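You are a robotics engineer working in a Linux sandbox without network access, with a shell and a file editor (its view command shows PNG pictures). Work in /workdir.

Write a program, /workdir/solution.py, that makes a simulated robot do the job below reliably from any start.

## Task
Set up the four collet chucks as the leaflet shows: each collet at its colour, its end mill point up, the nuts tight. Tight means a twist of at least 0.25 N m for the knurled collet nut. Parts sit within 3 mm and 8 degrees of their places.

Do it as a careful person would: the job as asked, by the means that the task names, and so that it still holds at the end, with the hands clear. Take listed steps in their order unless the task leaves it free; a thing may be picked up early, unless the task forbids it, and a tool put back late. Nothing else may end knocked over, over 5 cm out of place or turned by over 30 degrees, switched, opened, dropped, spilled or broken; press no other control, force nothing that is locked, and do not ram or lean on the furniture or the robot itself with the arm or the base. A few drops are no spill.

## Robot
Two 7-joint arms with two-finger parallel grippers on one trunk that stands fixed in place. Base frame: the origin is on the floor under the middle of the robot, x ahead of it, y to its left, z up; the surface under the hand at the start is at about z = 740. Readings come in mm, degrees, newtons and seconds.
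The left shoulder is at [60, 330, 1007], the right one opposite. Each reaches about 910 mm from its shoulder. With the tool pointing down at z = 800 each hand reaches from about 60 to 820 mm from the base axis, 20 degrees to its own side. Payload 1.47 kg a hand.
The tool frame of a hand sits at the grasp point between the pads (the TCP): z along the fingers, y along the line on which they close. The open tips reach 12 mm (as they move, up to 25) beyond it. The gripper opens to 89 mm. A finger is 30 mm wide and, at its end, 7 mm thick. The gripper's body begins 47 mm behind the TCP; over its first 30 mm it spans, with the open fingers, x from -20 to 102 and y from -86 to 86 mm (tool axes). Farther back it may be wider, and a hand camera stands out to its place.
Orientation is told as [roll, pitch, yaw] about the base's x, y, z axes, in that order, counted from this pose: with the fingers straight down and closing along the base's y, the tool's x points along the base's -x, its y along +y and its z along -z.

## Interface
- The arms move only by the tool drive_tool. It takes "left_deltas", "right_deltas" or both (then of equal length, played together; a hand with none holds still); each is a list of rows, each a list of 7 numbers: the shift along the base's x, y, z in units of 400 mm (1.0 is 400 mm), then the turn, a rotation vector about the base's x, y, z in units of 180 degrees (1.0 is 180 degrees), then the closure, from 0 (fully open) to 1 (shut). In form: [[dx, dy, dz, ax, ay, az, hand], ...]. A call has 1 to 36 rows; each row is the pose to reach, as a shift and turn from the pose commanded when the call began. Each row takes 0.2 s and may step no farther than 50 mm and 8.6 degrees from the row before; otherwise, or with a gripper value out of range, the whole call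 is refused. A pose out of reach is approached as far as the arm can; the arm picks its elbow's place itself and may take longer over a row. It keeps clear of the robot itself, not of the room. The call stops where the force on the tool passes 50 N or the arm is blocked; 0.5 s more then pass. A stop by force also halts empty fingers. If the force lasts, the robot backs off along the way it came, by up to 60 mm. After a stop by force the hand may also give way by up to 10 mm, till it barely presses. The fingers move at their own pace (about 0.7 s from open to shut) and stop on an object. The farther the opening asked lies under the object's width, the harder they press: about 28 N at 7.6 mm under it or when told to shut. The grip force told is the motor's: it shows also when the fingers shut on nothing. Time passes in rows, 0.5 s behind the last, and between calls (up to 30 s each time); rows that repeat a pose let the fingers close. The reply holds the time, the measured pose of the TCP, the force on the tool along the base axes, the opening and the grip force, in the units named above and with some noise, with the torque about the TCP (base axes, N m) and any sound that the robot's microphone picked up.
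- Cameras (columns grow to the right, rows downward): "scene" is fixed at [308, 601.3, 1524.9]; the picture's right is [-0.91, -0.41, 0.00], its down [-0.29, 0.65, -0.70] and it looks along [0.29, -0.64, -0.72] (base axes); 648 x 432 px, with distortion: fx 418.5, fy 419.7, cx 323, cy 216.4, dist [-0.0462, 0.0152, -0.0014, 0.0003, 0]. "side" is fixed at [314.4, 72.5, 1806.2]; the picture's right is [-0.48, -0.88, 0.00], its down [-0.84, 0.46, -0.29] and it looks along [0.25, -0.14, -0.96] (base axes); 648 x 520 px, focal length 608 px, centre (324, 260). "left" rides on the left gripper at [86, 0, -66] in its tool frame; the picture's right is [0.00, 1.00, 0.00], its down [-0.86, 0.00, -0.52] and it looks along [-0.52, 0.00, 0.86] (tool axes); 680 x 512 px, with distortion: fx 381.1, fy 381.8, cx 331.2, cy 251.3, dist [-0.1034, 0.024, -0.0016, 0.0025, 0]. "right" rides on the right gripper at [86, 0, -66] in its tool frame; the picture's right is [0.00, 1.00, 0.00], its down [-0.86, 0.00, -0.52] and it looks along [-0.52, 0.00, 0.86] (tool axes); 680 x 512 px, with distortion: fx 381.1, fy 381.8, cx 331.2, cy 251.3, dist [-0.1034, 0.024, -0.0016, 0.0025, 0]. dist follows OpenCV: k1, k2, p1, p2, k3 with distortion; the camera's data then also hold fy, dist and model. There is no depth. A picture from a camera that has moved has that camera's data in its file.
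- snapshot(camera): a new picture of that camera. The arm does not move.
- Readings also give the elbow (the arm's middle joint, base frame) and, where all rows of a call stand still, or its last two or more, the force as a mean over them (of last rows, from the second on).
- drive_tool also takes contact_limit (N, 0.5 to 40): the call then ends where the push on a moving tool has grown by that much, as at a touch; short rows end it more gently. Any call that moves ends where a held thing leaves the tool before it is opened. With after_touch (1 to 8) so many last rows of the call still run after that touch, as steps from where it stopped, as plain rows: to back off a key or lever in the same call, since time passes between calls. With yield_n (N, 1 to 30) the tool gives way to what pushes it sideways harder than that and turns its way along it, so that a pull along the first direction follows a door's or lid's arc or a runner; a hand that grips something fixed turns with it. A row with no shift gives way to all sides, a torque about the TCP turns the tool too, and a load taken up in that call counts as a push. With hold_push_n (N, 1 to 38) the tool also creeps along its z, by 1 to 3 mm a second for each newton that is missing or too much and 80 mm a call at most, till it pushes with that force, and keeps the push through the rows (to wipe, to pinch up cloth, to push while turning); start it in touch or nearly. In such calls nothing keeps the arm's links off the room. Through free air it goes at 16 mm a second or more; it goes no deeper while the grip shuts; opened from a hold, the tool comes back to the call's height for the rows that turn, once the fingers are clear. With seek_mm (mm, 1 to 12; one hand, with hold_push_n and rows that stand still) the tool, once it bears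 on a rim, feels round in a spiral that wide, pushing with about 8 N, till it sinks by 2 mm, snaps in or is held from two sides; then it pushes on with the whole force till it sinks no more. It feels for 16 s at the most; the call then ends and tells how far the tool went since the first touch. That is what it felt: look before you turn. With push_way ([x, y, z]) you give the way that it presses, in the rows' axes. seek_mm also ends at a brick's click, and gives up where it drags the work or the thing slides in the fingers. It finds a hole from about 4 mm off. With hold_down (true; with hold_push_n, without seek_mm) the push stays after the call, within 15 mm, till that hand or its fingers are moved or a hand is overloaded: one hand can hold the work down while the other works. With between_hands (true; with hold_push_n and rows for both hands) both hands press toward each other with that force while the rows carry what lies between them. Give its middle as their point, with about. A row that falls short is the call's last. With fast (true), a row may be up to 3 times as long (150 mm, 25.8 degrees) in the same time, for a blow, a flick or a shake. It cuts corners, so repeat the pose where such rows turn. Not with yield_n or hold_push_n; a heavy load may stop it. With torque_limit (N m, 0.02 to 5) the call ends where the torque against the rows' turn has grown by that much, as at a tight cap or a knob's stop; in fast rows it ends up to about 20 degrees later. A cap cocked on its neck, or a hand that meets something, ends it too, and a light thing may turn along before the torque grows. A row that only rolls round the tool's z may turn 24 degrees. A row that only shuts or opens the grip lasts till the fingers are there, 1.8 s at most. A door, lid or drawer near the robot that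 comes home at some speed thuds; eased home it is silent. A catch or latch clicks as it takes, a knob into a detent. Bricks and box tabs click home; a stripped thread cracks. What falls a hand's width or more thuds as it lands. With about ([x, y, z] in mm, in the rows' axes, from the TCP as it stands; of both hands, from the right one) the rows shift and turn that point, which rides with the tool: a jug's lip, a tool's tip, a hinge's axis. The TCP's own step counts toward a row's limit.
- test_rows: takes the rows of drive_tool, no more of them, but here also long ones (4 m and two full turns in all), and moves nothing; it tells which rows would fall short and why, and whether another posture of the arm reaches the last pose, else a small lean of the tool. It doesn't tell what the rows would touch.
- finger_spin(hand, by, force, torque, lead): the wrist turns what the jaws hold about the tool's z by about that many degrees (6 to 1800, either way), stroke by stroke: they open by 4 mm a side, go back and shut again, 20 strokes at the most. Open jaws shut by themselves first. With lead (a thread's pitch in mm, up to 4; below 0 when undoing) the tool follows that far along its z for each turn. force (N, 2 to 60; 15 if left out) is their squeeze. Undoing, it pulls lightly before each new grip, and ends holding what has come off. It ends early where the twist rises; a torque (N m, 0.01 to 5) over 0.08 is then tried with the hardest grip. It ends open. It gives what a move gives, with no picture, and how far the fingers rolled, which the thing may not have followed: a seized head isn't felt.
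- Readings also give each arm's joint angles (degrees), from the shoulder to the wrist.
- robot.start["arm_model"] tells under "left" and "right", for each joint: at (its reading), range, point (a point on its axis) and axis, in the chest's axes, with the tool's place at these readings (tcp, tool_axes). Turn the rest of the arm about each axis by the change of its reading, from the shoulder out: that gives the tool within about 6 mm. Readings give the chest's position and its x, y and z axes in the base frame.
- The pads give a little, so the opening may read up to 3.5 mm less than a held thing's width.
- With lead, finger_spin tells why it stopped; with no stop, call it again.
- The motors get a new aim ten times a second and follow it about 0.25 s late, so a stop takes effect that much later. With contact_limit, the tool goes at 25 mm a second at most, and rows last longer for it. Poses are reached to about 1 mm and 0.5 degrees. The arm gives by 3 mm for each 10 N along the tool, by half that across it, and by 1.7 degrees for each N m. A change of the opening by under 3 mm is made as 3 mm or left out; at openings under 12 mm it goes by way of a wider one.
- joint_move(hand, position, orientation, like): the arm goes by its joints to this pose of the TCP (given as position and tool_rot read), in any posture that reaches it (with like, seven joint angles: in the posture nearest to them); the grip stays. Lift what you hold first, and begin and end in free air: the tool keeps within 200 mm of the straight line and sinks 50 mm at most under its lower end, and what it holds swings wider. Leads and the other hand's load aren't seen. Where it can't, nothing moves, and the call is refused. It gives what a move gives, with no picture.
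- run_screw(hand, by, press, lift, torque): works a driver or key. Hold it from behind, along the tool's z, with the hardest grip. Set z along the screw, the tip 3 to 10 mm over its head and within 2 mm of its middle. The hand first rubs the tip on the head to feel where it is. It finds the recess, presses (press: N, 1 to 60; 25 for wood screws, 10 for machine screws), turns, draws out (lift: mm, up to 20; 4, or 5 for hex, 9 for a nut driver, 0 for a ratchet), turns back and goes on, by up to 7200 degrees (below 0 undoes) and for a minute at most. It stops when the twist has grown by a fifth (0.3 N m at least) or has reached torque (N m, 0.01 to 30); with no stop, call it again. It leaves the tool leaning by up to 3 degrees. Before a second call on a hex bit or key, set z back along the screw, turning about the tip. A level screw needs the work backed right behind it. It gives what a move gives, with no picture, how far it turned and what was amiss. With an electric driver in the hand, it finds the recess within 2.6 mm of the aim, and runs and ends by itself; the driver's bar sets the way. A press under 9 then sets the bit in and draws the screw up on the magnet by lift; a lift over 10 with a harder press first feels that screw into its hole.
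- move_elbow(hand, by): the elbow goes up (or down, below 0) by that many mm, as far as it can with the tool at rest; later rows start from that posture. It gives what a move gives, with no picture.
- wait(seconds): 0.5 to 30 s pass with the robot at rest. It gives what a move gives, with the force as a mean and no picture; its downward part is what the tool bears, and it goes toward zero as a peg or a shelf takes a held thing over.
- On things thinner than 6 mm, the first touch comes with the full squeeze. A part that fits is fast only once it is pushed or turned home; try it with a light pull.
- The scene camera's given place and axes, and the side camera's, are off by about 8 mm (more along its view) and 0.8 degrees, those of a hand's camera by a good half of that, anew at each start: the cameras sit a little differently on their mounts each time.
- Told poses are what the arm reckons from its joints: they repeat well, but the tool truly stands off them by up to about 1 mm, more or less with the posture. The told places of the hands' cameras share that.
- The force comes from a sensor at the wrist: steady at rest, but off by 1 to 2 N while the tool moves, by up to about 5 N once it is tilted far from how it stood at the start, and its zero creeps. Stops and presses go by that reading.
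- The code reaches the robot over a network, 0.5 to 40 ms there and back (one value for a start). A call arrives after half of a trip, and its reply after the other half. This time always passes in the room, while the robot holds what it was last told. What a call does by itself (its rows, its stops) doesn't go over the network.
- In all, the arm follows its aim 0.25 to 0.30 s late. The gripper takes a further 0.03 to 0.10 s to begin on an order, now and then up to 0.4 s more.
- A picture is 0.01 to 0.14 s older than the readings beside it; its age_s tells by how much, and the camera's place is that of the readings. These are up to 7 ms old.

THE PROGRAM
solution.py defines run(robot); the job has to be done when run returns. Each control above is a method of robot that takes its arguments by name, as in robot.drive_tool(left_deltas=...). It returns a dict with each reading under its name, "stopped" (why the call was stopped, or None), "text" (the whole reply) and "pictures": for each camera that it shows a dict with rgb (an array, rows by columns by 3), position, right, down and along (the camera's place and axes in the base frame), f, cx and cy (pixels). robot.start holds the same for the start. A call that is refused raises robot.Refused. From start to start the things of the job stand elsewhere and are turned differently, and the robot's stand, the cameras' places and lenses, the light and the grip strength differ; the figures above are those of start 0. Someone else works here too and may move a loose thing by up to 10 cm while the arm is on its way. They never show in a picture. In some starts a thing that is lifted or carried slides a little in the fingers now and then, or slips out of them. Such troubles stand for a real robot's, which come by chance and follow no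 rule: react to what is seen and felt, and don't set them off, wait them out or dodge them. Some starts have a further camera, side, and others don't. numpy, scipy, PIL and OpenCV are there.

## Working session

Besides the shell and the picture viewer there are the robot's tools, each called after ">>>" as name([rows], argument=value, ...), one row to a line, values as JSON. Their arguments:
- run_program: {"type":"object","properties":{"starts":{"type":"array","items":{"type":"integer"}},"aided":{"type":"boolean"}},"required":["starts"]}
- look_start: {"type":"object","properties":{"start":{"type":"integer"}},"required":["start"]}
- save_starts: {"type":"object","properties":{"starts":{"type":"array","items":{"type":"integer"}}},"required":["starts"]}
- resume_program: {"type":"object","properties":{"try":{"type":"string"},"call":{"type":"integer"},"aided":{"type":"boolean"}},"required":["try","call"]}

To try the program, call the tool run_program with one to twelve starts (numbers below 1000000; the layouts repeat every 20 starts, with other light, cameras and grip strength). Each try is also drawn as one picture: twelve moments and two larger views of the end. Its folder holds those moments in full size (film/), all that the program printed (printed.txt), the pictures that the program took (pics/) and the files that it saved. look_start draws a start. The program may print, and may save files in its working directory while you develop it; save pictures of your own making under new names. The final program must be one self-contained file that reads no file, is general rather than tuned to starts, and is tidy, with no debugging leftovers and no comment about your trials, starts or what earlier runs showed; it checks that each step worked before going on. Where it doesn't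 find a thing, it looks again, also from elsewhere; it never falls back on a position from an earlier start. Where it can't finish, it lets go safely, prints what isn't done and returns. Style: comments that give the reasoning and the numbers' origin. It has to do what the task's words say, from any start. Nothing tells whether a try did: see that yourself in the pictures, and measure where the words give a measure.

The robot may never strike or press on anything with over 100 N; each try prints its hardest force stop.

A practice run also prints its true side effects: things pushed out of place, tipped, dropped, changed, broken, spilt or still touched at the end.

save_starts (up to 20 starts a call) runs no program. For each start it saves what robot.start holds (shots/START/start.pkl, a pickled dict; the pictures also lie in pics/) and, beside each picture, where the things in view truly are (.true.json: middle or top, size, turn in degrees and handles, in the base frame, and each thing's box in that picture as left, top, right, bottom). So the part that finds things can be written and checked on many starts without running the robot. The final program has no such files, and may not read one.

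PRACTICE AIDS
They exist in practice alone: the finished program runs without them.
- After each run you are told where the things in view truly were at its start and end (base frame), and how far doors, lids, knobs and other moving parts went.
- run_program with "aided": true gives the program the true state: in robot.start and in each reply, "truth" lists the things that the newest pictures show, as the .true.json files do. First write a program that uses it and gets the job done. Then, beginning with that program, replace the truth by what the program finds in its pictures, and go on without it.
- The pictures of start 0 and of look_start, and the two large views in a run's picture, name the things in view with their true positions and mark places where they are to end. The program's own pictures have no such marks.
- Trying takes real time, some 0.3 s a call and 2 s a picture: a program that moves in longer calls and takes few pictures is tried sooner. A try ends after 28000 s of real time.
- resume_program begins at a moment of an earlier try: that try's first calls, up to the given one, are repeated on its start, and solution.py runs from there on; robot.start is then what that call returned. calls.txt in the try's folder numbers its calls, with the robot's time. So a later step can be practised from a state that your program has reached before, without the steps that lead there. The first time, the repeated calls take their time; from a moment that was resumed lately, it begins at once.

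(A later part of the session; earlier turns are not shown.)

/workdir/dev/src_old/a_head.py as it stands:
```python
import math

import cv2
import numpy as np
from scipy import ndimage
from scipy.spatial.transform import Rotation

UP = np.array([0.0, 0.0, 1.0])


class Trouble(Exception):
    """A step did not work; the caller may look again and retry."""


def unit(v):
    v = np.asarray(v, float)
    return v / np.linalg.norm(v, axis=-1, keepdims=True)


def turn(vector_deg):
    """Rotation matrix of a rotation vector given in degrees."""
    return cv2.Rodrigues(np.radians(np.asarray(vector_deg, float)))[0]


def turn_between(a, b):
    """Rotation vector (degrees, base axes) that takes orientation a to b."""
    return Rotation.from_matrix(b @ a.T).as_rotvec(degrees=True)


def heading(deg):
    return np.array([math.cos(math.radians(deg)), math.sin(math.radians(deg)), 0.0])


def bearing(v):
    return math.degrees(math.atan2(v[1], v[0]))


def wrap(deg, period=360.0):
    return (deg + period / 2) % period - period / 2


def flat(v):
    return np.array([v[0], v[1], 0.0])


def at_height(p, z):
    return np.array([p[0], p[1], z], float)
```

```bash
cd /workdir && wc -l src/* dev/tail.py && ls runs | tr '\n' ' ' && df -h . | tail -1 && nproc && cat src/a_head.py src/b_arm.py
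```

```text
    69 src/a_head.py
   170 src/b_arm.py
   158 src/c_view.py
   115 src/d_things.py
   235 src/e_parts.py
   280 src/f_bench.py
   340 src/g_plan.py
   512 src/h_job.py
   110 dev/tail.py
  1989 total
002_start16 003_start16 004_start16 005_start19 006_start19 007_start16 008_start16 009_start16 010_start16 011_start0 011_start12 011_start18 011_start4 012_start0 013_start21 013_start24 013_start27 013_start31 013_start34 013_start42 013_start53 013_start66 013_start75 013_start97 014_start1 014_start3 015_start1 015_start3 016_start11 016_start12 016_start13 016_start18 016_start19 016_start4 016_start6 016_start7 017_start7 018_start10 018_start12 018_start15 018_start18 018_start19 018_start2 018_start4 018_start6 /dev/vda        252G  5.7G   76G   7% /
2
import itertools
import math
from collections import Counter, namedtuple
from functools import cached_property, lru_cache

import cv2
import numpy as np
from scipy import ndimage
from scipy.spatial.transform import Rotation

AHEAD, LEFT, UP = np.eye(3)


class Trouble(Exception):
    """A step did not work; the caller may look again and retry."""


class Misfit(Trouble):
    """The jaws shut on something other than what the pictures promised."""


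def unit(v):
    v = np.asarray(v, float)
    return v / np.linalg.norm(v, axis=-1, keepdims=True)


def turn(vector_deg):
    """Rotation matrix of a rotation vector given in degrees."""
    return cv2.Rodrigues(np.radians(np.asarray(vector_deg, float)))[0]


def turn_between(a, b):
    """Rotation vector (degrees, base axes) that takes orientation a to b."""
    return np.degrees(cv2.Rodrigues(b @ a.T)[0].ravel())


def heading(deg):
    return np.array([math.cos(math.radians(deg)), math.sin(math.radians(deg)), 0.0])


def bearing(v):
    return math.degrees(math.atan2(v[1], v[0]))


def wrap(deg, period=360.0):
    return (deg + period / 2) % period - period / 2


def flat(v):
    return np.array([v[0], v[1], 0.0])


def at_height(p, z):
    return np.array([p[0], p[1], z], float)


def ramp(x, low, high):
    return np.clip((x - low) / (high - low), 0, 1)


def box_corners(low, high):
    return np.array(list(itertools.product(*zip(low, high))), float)


def frames_about(axis, toward):
    """Rows: the direction across each axis that is nearest to toward, the other one across, and the axis."""
    toward = toward + 1e-6 * np.array([1, 2, 3])   # never quite along the axis
    first = unit(toward - np.sum(toward * axis, axis=-1, keepdims=True) * axis)
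    return np.stack([first, np.cross(axis, first), axis], axis=-2)

# ---------------------------------------------------------------- the arms

FINGERS_DOWN = np.diag([-1.0, 1.0, -1.0])
FULL_OPENING = 89.0
CAMERA_PLACE = np.array([86.0, 0.0, -66.0])                                         # in the tool frame
CAMERA_AXES = np.array([[0, 1, 0], [-0.857, 0, -0.515], [-0.515, 0, 0.857]]).T      # right, down, along
LINK_RADIUS = 48.0


def tool_axes(yaw, lean=0.0):
    """Fingers down, turned by yaw; a lean above 0 lifts the camera's side."""
    return turn(UP * yaw) @ turn(LEFT * lean) @ FINGERS_DOWN


def tip_reach(opening):
    """How far the tips stand beyond the TCP: 12 mm open, 25 mm at most, on a 55 mm link."""
    return math.sqrt(55.0 ** 2 - (opening / 2 - 9.0) ** 2) - 30.0


@lru_cache(maxsize=None)
def hand_boxes(opening):
    """The hand as boxes in its tool frame, measured in pictures of it: low corners, high corners, all corners."""
    tip, half = tip_reach(opening), opening / 2
    boxes = [((-26, -50, -150), (26, 50, -44)),      # palm
             ((-40, -40, -200), (40, 40, -75)),      # motor and wrist
             ((-58, -25, -118), (-30, 25, -80)),     # plug
             ((38, -22, -126), (110, 22, -62))]      # camera
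    for low, high in (((-15, half, tip - 24), (15, half + 8, tip)),             # finger tip
                      ((-15, half, tip - 62), (15, half + 15, tip - 24)),       # finger
                      ((-19, half - 8, -85), (19, half + 42, tip - 58))):       # knuckle
        boxes += [(low, high), ((low[0], -high[1], low[2]), (high[0], -low[1], high[2]))]
    return *np.array(boxes).transpose(1, 0, 2), np.array([box_corners(*box) for box in boxes])


class Arm:
    def __init__(self, robot, side):
        self.robot, self.side = robot, side
        model = robot.start["arm_model"][side]
        chest = np.array(robot.start["chest position"], float)
        self.model_angles, self.limits = np.array(model["at"], float), np.array(model["range"], float)
        self.points, self.axes = np.array(model["point"], float) + chest, unit(model["axis"])
        self.model_tcp = np.array(model["tcp"], float) + chest
        self.model_tool = Rotation.from_matrix(np.array(model["tool_axes"], float).T).as_matrix()
        self.shoulder = self.points[0]
        self.sense = float(np.sign(self.axes[0][2]))   # the two arms count their lengthwise joints opposite ways
        self.mount = np.zeros(6)                       # how far its camera sits off the told place: shift and turn
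        self.caution = 0.0                             # added to its links' clearance once they have met something
        self.grasp = None
        self.read(robot.start)
        self.aim_p, self.aim_R, self.opening = self.p, self.R, FULL_OPENING

    def read(self, reply):
        def get(name):
            return np.array(reply[f"{self.side}_{name}"], float)

        self.p, self.q, self.width = get("position"), get("joint angles"), float(get("grip_width"))
        self.R = Rotation.from_euler("xyz", get("tool_rot"), degrees=True).as_matrix() @ FINGERS_DOWN
        return reply

    def forward(self, q):
        """TCP, tool axes, and each joint's point and axis at the joint angles q."""
        R, t = np.eye(3), np.zeros(3)
        points, axes = [], []
        for point, axis, change in zip(self.points, self.axes, q - self.model_angles):
            points.append(R @ point + t)
            axes.append(R @ axis)
            R = R @ turn(axis * change)
            t = points[-1] - R @ point
        return R @ self.model_tcp + t, R @ self.model_tool, np.array(points), np.array(axes)

    def links(self, q):
        """Middles of spheres round the elbow, which bulges to the right, the forearm and the wrist."""
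        _, _, points, axes = self.forward(q)
        return np.array([points[3], points[3] - 90 * axes[3], (points[3] + points[5]) / 2,
                         points[5] - 57 * axes[5], points[5] + 22 * axes[5]])

    def posture(self, p, R, seed):
        """Joint angles for a pose, found from a seed whose third joint stays; None if they aren't well within range."""
        q, free = np.array(seed, float), [0, 1, 3, 4, 5, 6]
        for _ in range(20):
            at, axes_now, points, axes = self.forward(q)
            error = np.r_[p - at, 200 * np.radians(turn_between(axes_now, R))]   # 200 mm a radian weighs a turn like a shift
            if np.linalg.norm(error) < 1.0:
                q = wrap(q)
                # The elbow is straight at 23 degrees, and the wrist's axes line up at 0.
                usable = np.all((q > self.limits[:, 0] + 8) & (q < self.limits[:, 1] - 8)) and q[3] > 40 and abs(q[5]) > 15
                return q if usable else None
            J = np.c_[np.cross(axes, at - points), 200 * axes][free].T
            step = np.degrees(np.linalg.solve(J.T @ J + 100 * np.eye(6), J.T @ error))
            q[free] += step * min(1.0, 40 / np.abs(step).max())
        return None

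    def postures(self, p, R):
        """Postures for a pose: with the elbow straight up, then swung to either side."""
        # The wrist lies 247 mm behind the TCP and 76 mm off the tool's axis, 645 mm from the shoulder at the most.
        behind = p - 247 * R[:, 2] - self.shoulder
        along = behind @ R[:, 2]
        if math.hypot(along, math.sqrt(behind @ behind - along ** 2) - 76) > 645:
            return
        for swivel in (0, -30, 30, -60, 60):
            seed = np.array([self.sense * bearing(behind) - 0.8 * swivel, 15, swivel, 100, 0, 65, 0], float)
            start = self.forward(seed)[1]
            seed[6] = self.sense * turn_between(start, R) @ start[:, 2]
            q = self.posture(p, R, seed)
            if q is not None:
                yield q

    def drive(self, poses, opening=None, **options):
        """Play (position, axes) poses as rows, keeping track of the commanded pose. Tells why it stopped, if it did."""
        if opening is not None:
            self.opening = opening
        for first in range(0, len(poses), 36):
            batch = poses[first:first + 36]
            rows = [[*((p - self.aim_p) / 400), *(turn_between(self.aim_R, R) / 180), 1 - self.opening / FULL_OPENING] for p, R in batch]
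            stop = self.read(self.robot.drive_tool(**{f"{self.side}_deltas": rows}, **options))["stopped"]
            self.aim_p, self.aim_R = (self.p, self.R) if stop or "hold_push_n" in options else batch[-1]
            if stop:
                return self.mind(stop)
        return None

    def mind(self, stop):
        if stop and "left the tool" in stop:
            self.grasp = None
            raise Trouble(f"the part slipped out of the {self.side} hand")
        return stop

    def line(self, p=None, R=None, step=30.0, angle=8.0):
        """Poses along a straight line from the commanded pose."""
        shift = np.zeros(3) if p is None else p - self.aim_p
        swing = np.zeros(3) if R is None else turn_between(self.aim_R, R)
        n = max(1, math.ceil(np.linalg.norm(shift) / step), math.ceil(np.linalg.norm(swing) / angle))
        return [(self.aim_p + shift * i / n, turn(swing * i / n) @ self.aim_R) for i in range(1, n + 1)]

    def move(self, p=None, R=None, opening=None, step=30.0):
        """A straight move through free air, which has to arrive."""
        stop = self.drive(self.line(p, R, step), opening)
        gap, twist = self.p - self.aim_p, turn_between(self.aim_R, self.R)
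        # What is left between the measured and the commanded pose goes into the books; scatter counts only half.
        self.aim_p = self.aim_p + gap * (0.5 if np.linalg.norm(gap) < 1.5 else 1.0)
        self.aim_R = turn(twist * (0.5 if np.linalg.norm(twist) < 0.8 else 1.0)) @ self.aim_R
        if stop or np.linalg.norm(gap) > 12:
            raise Trouble(f"the {self.side} hand didn't arrive: {stop or 'out of reach'}")

    def feel(self, p, limit):
        """Go slowly toward p until something pushes back with the limit (N). True if something did."""
        return bool(self.drive(self.line(p, step=5.0), contact_limit=limit))

    def grip(self, opening):
        self.drive([(self.aim_p, self.aim_R)], opening)

    def swing(self, q, retreat=True):
        """Go straight in joint angles, in stretches short enough for the tool to stay near a straight line.
        An arm that meets something goes back the way it came."""
        came_from, count = self.q, math.ceil(max(np.abs(q - self.q)[:6].max(), 1) / 50)
        for like in np.linspace(self.q, q, count + 1)[1:]:
            p, R, _, _ = self.forward(like)
            orientation = Rotation.from_matrix(R @ FINGERS_DOWN).as_euler("xyz", degrees=True)
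            stop = self.read(self.robot.joint_move(hand=self.side, position=list(p), orientation=list(orientation), like=list(like)))["stopped"]
            self.aim_p, self.aim_R = self.p, self.R
            if self.mind(stop):
                if retreat:
                    self.caution += 15
                    self.swing(came_from, retreat=False)
                raise Trouble(f"the {self.side} arm was stopped: {stop}")

    def spin(self, **options):
        reply = self.read(self.robot.finger_spin(hand=self.side, **options))
        self.aim_p, self.aim_R, self.opening = self.p, self.R, min(self.width, FULL_OPENING)
        return reply
```

```bash
cd /workdir && cat src/c_view.py src/d_things.py
```

```text
# ---------------------------------------------------------------- pictures

# Colours as (log R/G, log B/G) with their spread; these ratios hardly change with the light.
TINTS = {"red": (0.82, -0.09, 0.22), "yellow": (0.17, -1.0, 0.22), "green": (-0.55, -0.42, 0.15),
         "blue": (-0.37, 0.47, 0.22), "gold": (0.2, -0.7, 0.22), "wood": (0.26, -0.25, 0.12),
         "mat": (-0.24, -0.1, 0.12), "grey": (0.01, -0.02, 0.12)}


class View:
    """A hand camera's picture without distortion, and where it was taken from."""

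    BORDER = 36  # the corners move out this far when the distortion is taken away

    def __init__(self, picture, mount, hand):
        """mount: the camera's shared correction (shift, turn). hand: the corners of the hand's boxes."""
        self.mount = mount
        self.told_place = np.array(picture["position"], float)
        self.told_axes = Rotation.from_matrix(np.array([picture[k] for k in ("right", "down", "along")], float).T).as_matrix()
        lens = np.array([[picture["f"], 0, picture["cx"]], [0, picture.get("fy", picture["f"]), picture["cy"]], [0, 0, 1]], float)
        self.lens = lens.copy()
        self.lens[:2, 2] += self.BORDER
        height, width = picture["rgb"].shape[:2]
        size = (width + 2 * self.BORDER, height + 2 * self.BORDER)
        u, v = cv2.initUndistortRectifyMap(lens, np.array(picture.get("dist", [0.0] * 5), float), None, self.lens, size, cv2.CV_32FC1)
        rgb = cv2.remap(np.asarray(picture["rgb"], np.uint8), u, v, cv2.INTER_CUBIC, borderMode=cv2.BORDER_REPLICATE)
        # Logarithms make an edge on a black nut count as much as one on a bright face; 12 counts damp the grain.
        logs = np.log(cv2.GaussianBlur(rgb.astype(np.float32), (0, 0), 0.7) + 12)
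        self.logs = np.round((logs - 2.4) * 79).astype(np.uint8)
        self.free = np.uint8(255) * ((u > 2) & (u < width - 3) & (v > 2) & (v < height - 3))
        for corners in hand:
            self.paint(self.free, corners, 0)
        self.free = cv2.erode(self.free, np.ones((7, 7), np.uint8))
        self.cover, self.maps = 255 - self.free, {}

    def pose(self, mount=None):
        mount = self.mount if mount is None else mount
        return self.told_place + self.told_axes @ mount[:3], self.told_axes @ turn(mount[3:])

    def project(self, points, mount=None):
        place, axes = self.pose(mount)
        lens = self.lens @ axes.T
        image = points.reshape(-1, 3) @ lens.T.astype(points.dtype) - (lens @ place).astype(points.dtype)
        return (image[:, :2] / np.maximum(image[:, 2:], 1e-3)).reshape(*points.shape[:-1], 2)

    def plane(self, corner, z, cell):
        """The mapping from a level raster, with rows along x and columns along y, to the picture."""
        place, axes = self.pose()
        return self.lens @ axes.T @ np.c_[cell * LEFT, cell * AHEAD, np.r_[corner, z] - place]

    @staticmethod
    def pick(image, pixels):
        """The image's values at (column, row) pairs; 0 outside."""
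        pixels = np.clip(pixels, -9, 9999).astype(np.float32)
        values = cv2.remap(image, pixels.reshape(-1, pixels.shape[-2], 2), None, cv2.INTER_LINEAR)
        return values.reshape(pixels.shape[:-1] + image.shape[2:]).astype(np.float32)

    def paint(self, image, points, value):
        """Fill the outline of a convex thing in the image."""
        place, axes = self.pose()
        points = points[(points - place) @ axes[:, 2] > 5]
        if len(points) > 2:
            cv2.fillConvexPoly(image, cv2.convexHull(np.round(self.project(points)).astype(np.int32)), value)

    def hide_behind(self, solids):
        """Note for each pixel the height (in mm over 700) under which these convex things hide others."""
        cover = np.zeros_like(self.free)
        for points in sorted(solids, key=lambda points: points[:, 2].max()):
            self.paint(cover, points, min(round(points[:, 2].max()) - 701, 255))
        self.cover = np.maximum(cover, 255 - self.free)

    def shows(self, points, pixels=None):
        pixels = self.project(points) if pixels is None else pixels
        return self.pick(255 - self.cover, pixels) > np.maximum(955 - points[..., 2], 1)

    def likeness(self, colour):
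        """Map (0 to 255) of how much each pixel looks like a colour, like "dark" or "bright" metal,
        or "foreign", which is anything but mat and wood."""
        if colour == "foreign":
            return 255 - np.maximum(self.likeness("mat"), self.likeness("wood"))
        if colour not in self.maps:
            logs = self.logs.astype(np.float32) / 79
            red, blue = logs[..., 0] - logs[..., 1], logs[..., 2] - logs[..., 1]
            r, b, spread = TINTS.get(colour, TINTS["grey"])
            value = np.exp(-0.5 * np.square((np.square(red - r) + np.square(blue - b)) / spread ** 2 / 2))
            if colour not in TINTS:
                # The green mat is the yardstick for brightness.
                mat = (self.likeness("mat") > 128) & (self.free > 0)
                light = logs[..., 1] - (np.median(logs[..., 1][mat]) if mat.sum() > 5000 else 2.45)
                value = ramp(-light, 0.2, 0.7) * np.maximum(value, ramp(-light, 1.0, 1.3)) if colour == "dark" \
                    else ramp(light, -0.15, 0.3) * value
            self.maps[colour] = np.uint8(255 * value)
        return self.maps[colour]

    def edge_field(self, blur):
        """Edge directions as doubled angles (cos, sin), from -127 to 127: plain texture averages out."""
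        if blur not in self.maps:
            logs = self.logs.astype(np.float32) / 79
            gx, gy = cv2.Scharr(logs, -1, 1, 0) / 32, cv2.Scharr(logs, -1, 0, 1) / 32
            xx, yy, xy = (cv2.GaussianBlur(cv2.transform(g, np.full((1, 3), 1 / 3)), (0, 0), 0.7) for g in (gx * gx, gy * gy, gx * gy))
            field = np.dstack([xx - yy, 2 * xy]) / (xx + yy + 0.04 ** 2)[..., None]  # slopes under 4 % a pixel are faint
            self.maps[blur] = np.uint8(128.5 + 127 * cv2.GaussianBlur(field, (0, 0), blur))
        return self.maps[blur]

    def find_edges(self, pixels, along, reach):
        """For pixels on a model's edges: the nearest clear edge across each, within reach (pixels).
        Gives the edge's pixel, the direction across it and a weight (0 where there is none)."""
        across = along @ np.array([[0.0, 1.0], [-1.0, 0.0]])
        steps = np.arange(-reach - 1.5, reach + 1.51, 0.5)
        line = pixels[:, None] + steps[:, None] * across[:, None]
        profile = sum(self.pick(self.logs, line + k * along[:, None]) for k in (-1.2, 0, 1.2)) / (3 * 79)
        slope = np.sqrt(np.mean(np.square(profile[:, 3:] - profile[:, :-3]), axis=2)) / 1.5
        steps = steps[:-3] + 0.75
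        peaks = (slope[:, 1:-1] >= slope[:, :-2]) & (slope[:, 1:-1] > slope[:, 2:])
        merit = peaks * np.sqrt(slope[:, 1:-1]) * np.exp(-0.5 * (steps[1:-1] / reach) ** 2)
        rows, best = np.arange(len(pixels)), merit.argmax(1) + 1
        before, top, after = (slope[rows, best + k] for k in (-1, 0, 1))
        offset = steps[best] + np.clip(0.25 * (before - after) / np.minimum(before - 2 * top + after, -1e-9), -0.5, 0.5)
        found = pixels + offset[:, None] * across
        weight = ramp(top, 0.015, 0.06) * (merit.max(1) > 0) * (self.pick(self.free, found) > 250)
        return found, across, weight


def fit_edges(views, values, edges, reaches, stiffness):
    """Move a model onto the edges in the pictures.
    edges(values, view) gives a function of the values and the camera's mount: the seen points and their tangents.
    stiffness holds each value to where it began (pixels a unit). Also gives the share of points that met an edge."""
    start, values = np.array(values, float), np.array(values, float)
    stiffness = np.broadcast_to(stiffness, start.shape) ** 2
    for reach in reaches:
        rows, gaps, weights = [], [], []
        for view in views:
            model = edges(values, view)
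            points, tangents, mount = model(values)
            pixels = view.project(points, mount)
            seen = view.shows(points, pixels)
            if np.sum(seen) < 4:
                continue
            along = unit(view.project(points + 0.1 * tangents, mount) - pixels + 1e-9)
            found, across, weight = view.find_edges(pixels[seen], along[seen], reach)

            def gap(changed):
                moved, _, mount = model(changed)
                return np.sum((view.project(moved[seen], mount) - found) * across, axis=1)

            gaps.append(gap(values))
            rows.append(np.array([(gap(values + 0.01 * step) - gaps[-1]) / 0.01 for step in np.eye(len(values))]).T)
            weights.append(weight)
        if not rows:
            return values, 0.0
        rows, gaps, weights = np.vstack(rows), np.concatenate(gaps), np.concatenate(weights)
        change = np.zeros(len(values))
        for _ in range(4):
            trust = weights / (1 + ((gaps + rows @ change) / (0.4 * reach)) ** 2)
            change = -np.linalg.solve(rows.T @ (trust[:, None] * rows) + np.diag(stiffness),
                                      rows.T @ (trust * gaps) + stiffness * (values - start))
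        values += change
    return values, float(np.mean(weights * (np.abs(gaps + rows @ change) < 1.2)))

# ---------------------------------------------------------------- block, tray and rack

TABLE = 740.0
COLOURS = ("red", "yellow", "green", "blue")   # along the block, which labels them 6, 8, 10 and 12 mm
SOCKETS = (-105.0, -35.0, 35.0, 105.0)
# Half length, half width and height of the top face, all measured in calibrated pictures.
FIXTURES = {"block": (140.0, 35.0, 802.0), "tray": (132.5, 94.0, 756.0), "rack": (85.0, 79.0, 804.0)}
BLOCK_PLATE = (152.0, 55.0, 748.0)
KEY_HEIGHT = 6.0                                     # two keys beside each socket take the slots in a chuck's flange
AREA = np.array([[200.0, -720.0], [960.0, 720.0]])   # what the two arms can see of the bench


def area_grid(cell):
    x, y = np.meshgrid(*(np.arange(*AREA[:, k], cell) for k in (0, 1)), indexing="ij")
    return np.dstack([x, y, np.zeros_like(x)])


def stroke(a, b, step=5.0):
    """Points and tangents on a straight edge in the plane z = 0, clear of its corners."""
    a, b = np.array([*a, 0.0]), np.array([*b, 0.0])
    n = max(1, round(np.linalg.norm(b - a) / step))
    return np.c_[a + np.outer((np.arange(n) + 0.5) / n, b - a), np.tile(unit(b - a), (n, 1))]


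def rectangle(a, b):
    corners = [(-a, -b), (a, -b), (a, b), (-a, b), (-a, -b)]
    return np.vstack([stroke(*pair) for pair in zip(corners, corners[1:])])


class Fixture:
    def __init__(self, name, pose):
        self.name, self.pose = name, np.array(pose, float)   # x, y and the yaw of its length
        self.length, self.width, self.top = FIXTURES[name]
        edges = [rectangle(self.length, self.width)]
        if name == "block":
            for x in SOCKETS:   # the colour tabs are 48 by 8 mm
                edges += [stroke((x - 24, -27), (x + 24, -27))]
                edges += [stroke((x + end, -28.5), (x + end, -33.5), 1.7) for end in (-24, 24)]
        self.edges = np.vstack(edges)

    def place(self, local, pose=None):
        """Base coordinates of points given from the middle of the top face."""
        x, y, yaw = self.pose if pose is None else pose
        return np.asarray(local, float) @ turn(UP * yaw).T + [x, y, self.top]

    def local(self, points):
        return (points - self.place([0, 0, 0])) @ turn(UP * self.pose[2])

    def socket(self, index):
        return self.place([SOCKETS[index], 0, 0])

    def corners(self):
        return self.place([[x * self.length, y * self.width, 0] for x, y in ((-1, -1), (1, -1), (1, 1), (-1, 1))])

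    def rims(self):
        """Points on the edges that a hand could brush."""
        rims = [self.place(self.edges[:, :3])]
        if self.name == "block":
            rims.append(self.place(rectangle(*BLOCK_PLATE[:2])[:, :3] + UP * (BLOCK_PLATE[2] - self.top)))
            rims.append(self.place([[x + dx, y, KEY_HEIGHT] for x in SOCKETS for dx in (-7, 0, 7) for y in (-24, -17, 17, 24)]))
        return np.vstack(rims)

    def fit(self, views, reaches, stiffness=0.1):
        """Move the pose onto the edges in the views; gives the share of the edges that was found."""
        def edges(_, view):
            return lambda pose: (self.place(self.edges[:, :3], pose), self.edges[:, 3:] @ turn(UP * pose[2]).T, view.mount)

        self.pose, share = fit_edges(views, self.pose, edges, reaches, stiffness)
        return share

    def calibrate(self, views):
        """Fit the pose together with the mount of the one camera that took the views.
        The mount may be 10 mm off, enough to mistake one edge for the next, so the fit begins from several guesses."""
        def edges(*_):
            return lambda v: (self.place(self.edges[:, :3], v[:3]), self.edges[:, 3:] @ turn(UP * v[2]).T, v[3:])

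        stiffness = [0.1] * 6 + [2.0] * 3
        guesses = np.r_[self.pose, views[0].mount] + np.random.default_rng(0).normal(size=(20, 9)) * [3, 3, 1, 3, 3, 6, 0, 0, 0]
        guesses[0] = np.r_[self.pose, views[0].mount]
        values = max((fit_edges(views, guess, edges, (10, 7, 5, 3), stiffness) for guess in guesses), key=lambda fit: fit[1])[0]
        values, share = fit_edges(views, values, edges, (3, 2, 1.5), stiffness)
        self.pose, views[0].mount[:] = values[:3], values[3:]
        return share


def find_fixture(name, views):
    """Slide the top face's pattern of colours over the bench at every turn. None if it fits nowhere."""
    a, b, top = FIXTURES[name]
    if name == "block":
        spots = [(colour, x + dx, -31, 1 / 12) for colour, x in zip(COLOURS, SOCKETS) for dx in (-16, 0, 16)]
    else:
        rim = [(x, y) for x in np.linspace(-1, 1, 6) for y in np.linspace(-1, 1, 6) if max(abs(x), abs(y)) == 1]
        spots = [("wood", x * (a - 9), y * (b - 9), 1 / 20) for x, y in rim]
        spots += [("wood", x * (a + 12), y * (b + 12), -1 / 20) for x, y in rim]
    cell = 4.0
    grid = area_grid(cell) + UP * top
    totals, count = {colour: 0.0 for colour, *_ in spots}, 1e-3
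    for view in views:
        pixels = view.project(grid)
        seen = view.pick(view.free, pixels) / 255
        count = count + seen
        for colour in totals:
            totals[colour] = totals[colour] + seen * view.pick(view.likeness(colour), pixels) / 255
    pad = 50
    layers = {colour: np.pad(cv2.GaussianBlur(total / np.maximum(count, 1), (0, 0), 1.0), pad) for colour, total in totals.items()}
    best = (-1.0, None)
    for yaw in range(0, 360 if name == "block" else 180, 2):
        score = np.zeros(grid.shape[:2], np.float32)
        for colour, x, y, weight in spots:
            i, j = pad + np.round((turn(UP * yaw) @ [x, y, 0])[:2] / cell).astype(int)
            score += weight * layers[colour][i:i + score.shape[0], j:j + score.shape[1]]
        at = np.unravel_index(score.argmax(), score.shape)
        best = max(best, (float(score[at]), (*grid[at][:2], yaw)))
    return Fixture(name, best[1]) if best[0] > 0.2 else None
```

```bash
cd /workdir && cat src/e_parts.py
```

```text
# ---------------------------------------------------------------- the parts

SPOT_CELL, SPOT_HEIGHTS = 3.0, np.arange(TABLE + 3, 870, 6.0)


# A band (from, to) that the pads can hold, its width, and how far fingers may reach toward the foot and toward the head.
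Hold = namedtuple("Hold", "low high width lowest highest")


def ring(height, radius, turns):
    return np.stack(np.broadcast_arrays(radius * np.cos(turns), radius * np.sin(turns), height), axis=-1).reshape(-1, 3)


class Shape:
    """A turned part. Its outline runs round the cut through one wall as (height over the foot, radius, mark);
    a mark names the colour of the face that follows, with "|" in front where the corner shows as a circle."""

    ANGLE_STEP, EDGE_POINTS, FACE_POINTS = 6, 80, 20

    def __init__(self, kind, outline, markers, holds, lying_rise=0.0):
        self.kind, self.holds = kind, [Hold(*hold) for hold in holds]
        self.markers = markers         # (colour, height, radius) of patches that give the part away
        self.lying_rise = lying_rise   # the upward share of its axis when it lies on its side
        self.outline = np.array([corner[:2] for corner in outline], float)
        self.length, self.radius = self.outline.max(0)
        self.outside = self.outline[:self.outline[:, 0].argmax() + 1]
        self.marks = [corner[2] for corner in outline]
        self.colours = sorted({mark.strip("|") for mark in self.marks} - {""})
        # The cut as a raster of quarter millimetres, a little lean so that no face hides itself, and 2 mm stout.
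        cut = cv2.fillPoly(np.zeros((round(4 * self.length) + 25, round(4 * self.radius) + 13), np.uint8),
                           [np.round(4 * self.outline[:, ::-1] + [0, 12]).astype(np.int32)], 1)
        self.lean, self.stout = cv2.erode(cut, np.ones((3, 3), np.uint8)), cv2.dilate(cut, np.ones((17, 17), np.uint8))
        aspects = [self.aspect(math.radians(angle)) for angle in range(0, 181, self.ANGLE_STEP)]
        self.edges, self.faces, self.face_weights = (np.array(column, np.float32) for column in zip(*aspects))

    def radius_at(self, heights):
        return np.interp(heights, *self.outside.T)

    def aspect(self, angle):
        """What shows from this angle off the axis: points with tangents on the edges,
        and for each colour points on its faces, followed by as many just beside the part."""
        eye = np.array([math.sin(angle) + 1e-6, 0, math.cos(angle)])

        def clear(points, solid, start):
            way = points[:, None, :3] + np.arange(start, self.length + 20)[:, None] * eye
            cell = np.round(4 * np.dstack([way[..., 2] + 3, np.hypot(way[..., 0], way[..., 1])])).astype(int)
            cell = np.clip(cell, 0, np.array(solid.shape) - 1)
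            return points[~solid[cell[..., 0], cell[..., 1]].any(axis=1)]

        def spread(points, count, sizes=None):
            if not len(points):
                return np.zeros((count, 3))
            total = np.cumsum(np.ones(len(points)) if sizes is None else sizes)
            return points[np.searchsorted(total, (np.arange(count) + 0.5) / count * total[-1])]

        edges, faces, beside = [], {c: [] for c in self.colours}, {c: [] for c in self.colours}
        slopes = unit(np.roll(self.outline, -1, axis=0) - self.outline)
        for k, (a, mark) in enumerate(zip(self.outline, self.marks)):
            b, (rise, widening) = self.outline[(k + 1) % len(self.marks)], slopes[k]

            def facing(turns, slope=slopes[k]):
                return slope[0] * np.cos(turns) * eye[0] - slope[1] * eye[2]

            turns = np.linspace(0, 2 * np.pi, round(2 * np.pi * a[1]), endpoint=False)
            if not mark.startswith("|"):   # a soft corner shows only where it is the part's contour
                turns = turns[(facing(turns) > 0) != (facing(turns, slopes[k - 1]) > 0)]
            edges.append(np.c_[ring(*a, turns), -np.sin(turns), np.cos(turns), 0 * turns])
            heights, radii = np.linspace(a, b, round(np.linalg.norm(b - a)) + 2)[1:-1].T
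            grazing = widening * eye[2] / (rise * eye[0]) if rise > 0 else 2
            if abs(grazing) < 1:   # the two lines along which the eye grazes a cone
                for side in np.array([-1, 1]) * math.acos(grazing):
                    tangent = [widening * math.cos(side), widening * math.sin(side), rise]
                    edges.append(np.c_[ring(heights, radii, side), np.tile(tangent, (len(radii), 1))])
            if mark.strip("|"):
                turns = np.linspace(0, 2 * np.pi, 23, endpoint=False)
                faces[mark.strip("|")].append(ring(heights[:, None], radii[:, None], turns[facing(turns) > 0.35]))
                around = np.linspace(min(a[0], b[0]) - 3, max(a[0], b[0]) + 3, 5)[:, None]
                beside[mark.strip("|")].append(ring(around, self.radius_at(around) + 4, turns))
        edges = clear(np.vstack(edges), self.lean, 1.0)
        faces = [clear(np.vstack(faces[c]), self.lean, 1.0) for c in self.colours]
        beside = [clear(np.vstack(beside[c]), self.stout, -self.length - 20) for c in self.colours]
        return (spread(edges, self.EDGE_POINTS, np.linalg.norm(np.cross(edges[:, 3:], eye), axis=1)),
                [np.vstack([spread(on, self.FACE_POINTS), spread(off, self.FACE_POINTS)]) for on, off in zip(faces, beside)],
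                [min(1, len(on) / 30) for on in faces])

    def facing(self, view, feet, axes):
        """For parts at these poses: which aspect the view has of each, and that aspect's frame."""
        toward = unit(view.pose()[0] - feet - axes * self.length / 2)
        angle = np.degrees(np.arccos(np.clip(np.sum(toward * axes, axis=-1), -1, 1)))
        return np.round(angle / self.ANGLE_STEP).astype(int), frames_about(axes, toward)

    def rate(self, views, feet, axes, blur):
        """How well each pose explains the pictures: up to 1 for the agreement of the edges and 0.4 for that of the colours."""
        edge_sum = edge_count = colour_sum = colour_count = 0.0
        signs = np.repeat(np.float32([1, -1]), self.FACE_POINTS)
        for view in views:
            aspect, frames = self.facing(view, feet, axes)
            frames, origins, edges = frames.astype(np.float32), feet[:, None].astype(np.float32), self.edges[aspect]
            points = origins + edges[..., :3] @ frames
            pixels = view.project(points)
            du, dv = np.moveaxis(view.project(points + 0.5 * edges[..., 3:] @ frames) - pixels, -1, 0)
            field = (view.pick(view.edge_field(blur), pixels) - 128) / 127
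            agreement = (field[..., 0] * (dv * dv - du * du) - 2 * field[..., 1] * du * dv) / (du * du + dv * dv + 1e-9)
            seen = view.shows(points, pixels)
            edge_sum, edge_count = edge_sum + np.mean(agreement * seen, axis=1), edge_count + np.mean(seen, axis=1)
            for k, colour in enumerate(self.colours):
                points = origins + self.faces[aspect, k] @ frames
                pixels = view.project(points)
                seen, weight = view.shows(points, pixels), self.face_weights[aspect, k]
                if colour == "steel":   # bright while it lies and mirrors the ceiling; upright it mirrors the bench
                    colour, weight = "bright", weight * (1 - axes[:, 2] ** 2)
                colour_sum = colour_sum + weight * ((view.pick(view.likeness(colour), pixels) * seen) @ signs) / (255 * self.FACE_POINTS)
                colour_count = colour_count + weight * np.mean(seen, axis=1)
        # Half a view of nothing is counted in, so that little evidence can't make a high mark.
        return edge_sum / (edge_count + 0.5) + 0.4 * colour_sum / (colour_count + 0.5)

    def rest_height(self, axes):
        """Height of the middle over a level surface that the part touches."""
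        upward = axes[..., 2:]
        return np.max((self.length / 2 - self.outside[:, 0]) * upward + self.outside[:, 1] * np.sqrt(np.maximum(1 - upward ** 2, 0)), axis=-1)


def make_shapes():
    """Sizes in mm, measured in calibrated pictures of the parts."""
    shapes = {
        "chuck": Shape("chuck", [(0, 4, ""), (0, 8, "|steel"), (48, 15.9, ""), (48, 23, "|dark"), (53.3, 23, "|"), (57, 19.5, ""),
                                 (60.5, 23, "|dark"), (65.7, 23, "|dark"), (65.7, 16, "|steel"), (88, 16, "|"), (103, 16, ""),
                                 (104, 15.4, "|"), (104, 13.2, "|"), (72, 8, ""), (72, 4, "")],
                       [("foreign", 64, 20), ("bright", 78, 12)], [(68, 104, 32, 70, 102), (48, 66, 46, 42, 72)]),
        "nut": Shape("nut", [(0, 16.3, "|dark"), (0, 19.6, "|"), (1.5, 21, "dark"), (15, 21, "dark"), (22, 16.8, "|dark"), (22, 8.6, "|"),
                             (18, 8.6, "|"), (18, 16.3, "dark")], [("foreign", 11, 16)], [(1.5, 15, 42, 3, 18)])}
    for colour, bore, length, flutes, coat in zip(COLOURS, (6, 8, 10, 12), (57, 63, 72, 83), (16, 20, 22, 24), ("dark", "gold", "dark", "bright")):
        r = bore / 2
        shapes[f"{colour} collet"] = Shape(
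            "collet", [(0, r, "|bright"), (0, 8.8, "|steel"), (24.5, 12.5, ""), (26.6, 12.2, "|" + colour), (31, 12.7, colour),
                       (34, 11.3, "|" + colour), (34, r, "|")], [(colour, 31, 9), ("foreign", 17, 11)], [(24, 32, 25.4, 21.5, 33)], 0.15)
        shapes[f"{colour} mill"] = Shape(
            "mill", [(0, 0, ""), (0, r, "|steel"), (length - flutes, r, "|" + coat), (length, r, coat), (length, 0, "")],
            [("foreign", length - flutes / 2, r), ("bright", 3, r)],
            [(0, length, bore, length - 22, 22), (0, length, bore, length / 2 - 15, length / 2 + 15)])
    return shapes


class Part:
    def __init__(self, name, shape, foot, axis):
        self.name, self.shape, self.foot, self.axis = name, shape, np.array(foot, float), unit(axis)
        self.score = 0.0       # how well it matched the pictures
        self.sure = False      # whether its attitude is known well enough to plan a grasp
        self.socket = None     # the block's socket, once it is fitted there

    def moved(self, foot, axis):
        return Part(self.name, self.shape, foot, axis)

    def at(self, height):
        return self.foot + height * self.axis

    def middle(self):
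        return self.at(self.shape.length / 2)

    def surface(self):
        """Points all over the outside, about 3 mm apart."""
        shape = self.shape
        heights = np.linspace(0.01, shape.length - 0.01, round(shape.length / 3) + 1)[:, None]
        turns = np.linspace(0, 2 * np.pi, round(2 * shape.radius) + 2, endpoint=False)
        return self.foot + ring(heights, shape.radius_at(heights), turns) @ frames_about(self.axis, UP)

    def depth_of(self, points):
        """How far inside the part's outer surface each point lies (below 0 outside)."""
        heights = (points - self.foot) @ self.axis
        radii = np.linalg.norm(points - self.foot - heights[..., None] * self.axis, axis=-1)
        return np.minimum(self.shape.radius_at(heights) - radii, np.minimum(heights, self.shape.length - heights))

    def overlaps(self, other):
        apart = np.linalg.norm(self.middle() - other.middle())
        if not 5 < apart < (self.shape.length + other.shape.length) / 2 + 25:
            return apart <= 5
        return max(np.mean(self.depth_of(other.surface()) > 1), np.mean(other.depth_of(self.surface()) > 1)) > 0.08

    def fit(self, views, reaches, ways=None, pivot=None):
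        """Move the part onto the edges in the views. Each of the ways is a shift (mm) and a turn (degrees) about the
        pivot, as large as a pixel's worth of evidence may make it; if none are given the part is free."""
        shape, foot, axis = self.shape, self.foot, self.axis
        pivot = self.middle() if pivot is None else pivot
        if ways is None:
            ways = np.vstack([3.3 * np.eye(3, 6), np.c_[np.zeros((2, 3)), 20 * frames_about(axis, UP)[:2]]])

        def pose(values):
            move = values @ ways
            tilt = turn(move[3:])
            return pivot + move[:3] + tilt @ (foot - pivot), tilt @ axis

        def edges(values, view):
            aspect, frame = shape.facing(view, *pose(values))
            local = shape.edges[aspect]

            def model(changed):
                foot, tilted = pose(changed)
                moved = frames_about(tilted, frame[0])
                return foot + local[:, :3] @ moved, local[:, 3:] @ moved, view.mount
            return model

        self.foot, self.axis = pose(fit_edges(views, np.zeros(len(ways)), edges, reaches, 1.0)[0])


def best_views(views, point, count=5):
    """The nearest views that show a point and its surroundings."""
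    around = point + 20 * np.array([[0, 0, 0], [1, 0, 0], [-1, 0, 0], [0, 1, 0], [0, -1, 0]])
    ranked = [(np.linalg.norm(view.pose()[0] - point) / share, k) for k, view in enumerate(views)
              for share in [view.shows(around).mean()] if share > 0.5]
    return [views[k] for _, k in sorted(ranked)[:count]]


def colour_volume(views, covers, colour, low, high):
    """For each place over the bench, in layers: how much of this colour the views that show it see there."""
    size = tuple(int(n) for n in (high - low)[::-1] / SPOT_CELL)
    total, seen = np.zeros((2, len(SPOT_HEIGHTS), *size[::-1]), np.float32)
    for view, cover in zip(views, covers):
        likeness = view.likeness(colour)
        for k, z in enumerate(SPOT_HEIGHTS):
            plane = view.plane(low, z, SPOT_CELL)
            shown = cv2.warpPerspective(cover, plane, size, flags=cv2.WARP_INVERSE_MAP, borderValue=255) < z - 700
            total[k] += shown * cv2.warpPerspective(likeness, plane, size, flags=cv2.WARP_INVERSE_MAP | cv2.INTER_LINEAR)
            seen[k] += shown
    return total / (255 * (seen + 0.7))


def marker_spots(volume, radius, low):
    """Places in a colour volume with a patch of this size, the clearest first."""
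    contrast = np.array([cv2.GaussianBlur(layer, (0, 0), 0.65 * radius / SPOT_CELL)
                         - 0.9 * cv2.GaussianBlur(layer, (0, 0), 1.6 * radius / SPOT_CELL) for layer in volume])
    span = 2 * round(max(radius, 6) / SPOT_CELL) + 1
    peaks = np.argwhere((contrast == ndimage.maximum_filter(contrast, (5, span, span))) & (contrast > 0.02))
    peaks = peaks[np.argsort(-contrast[tuple(peaks.T)])]
    return np.c_[low + SPOT_CELL * peaks[:, 1:], SPOT_HEIGHTS[peaks[:, 0]]]
```

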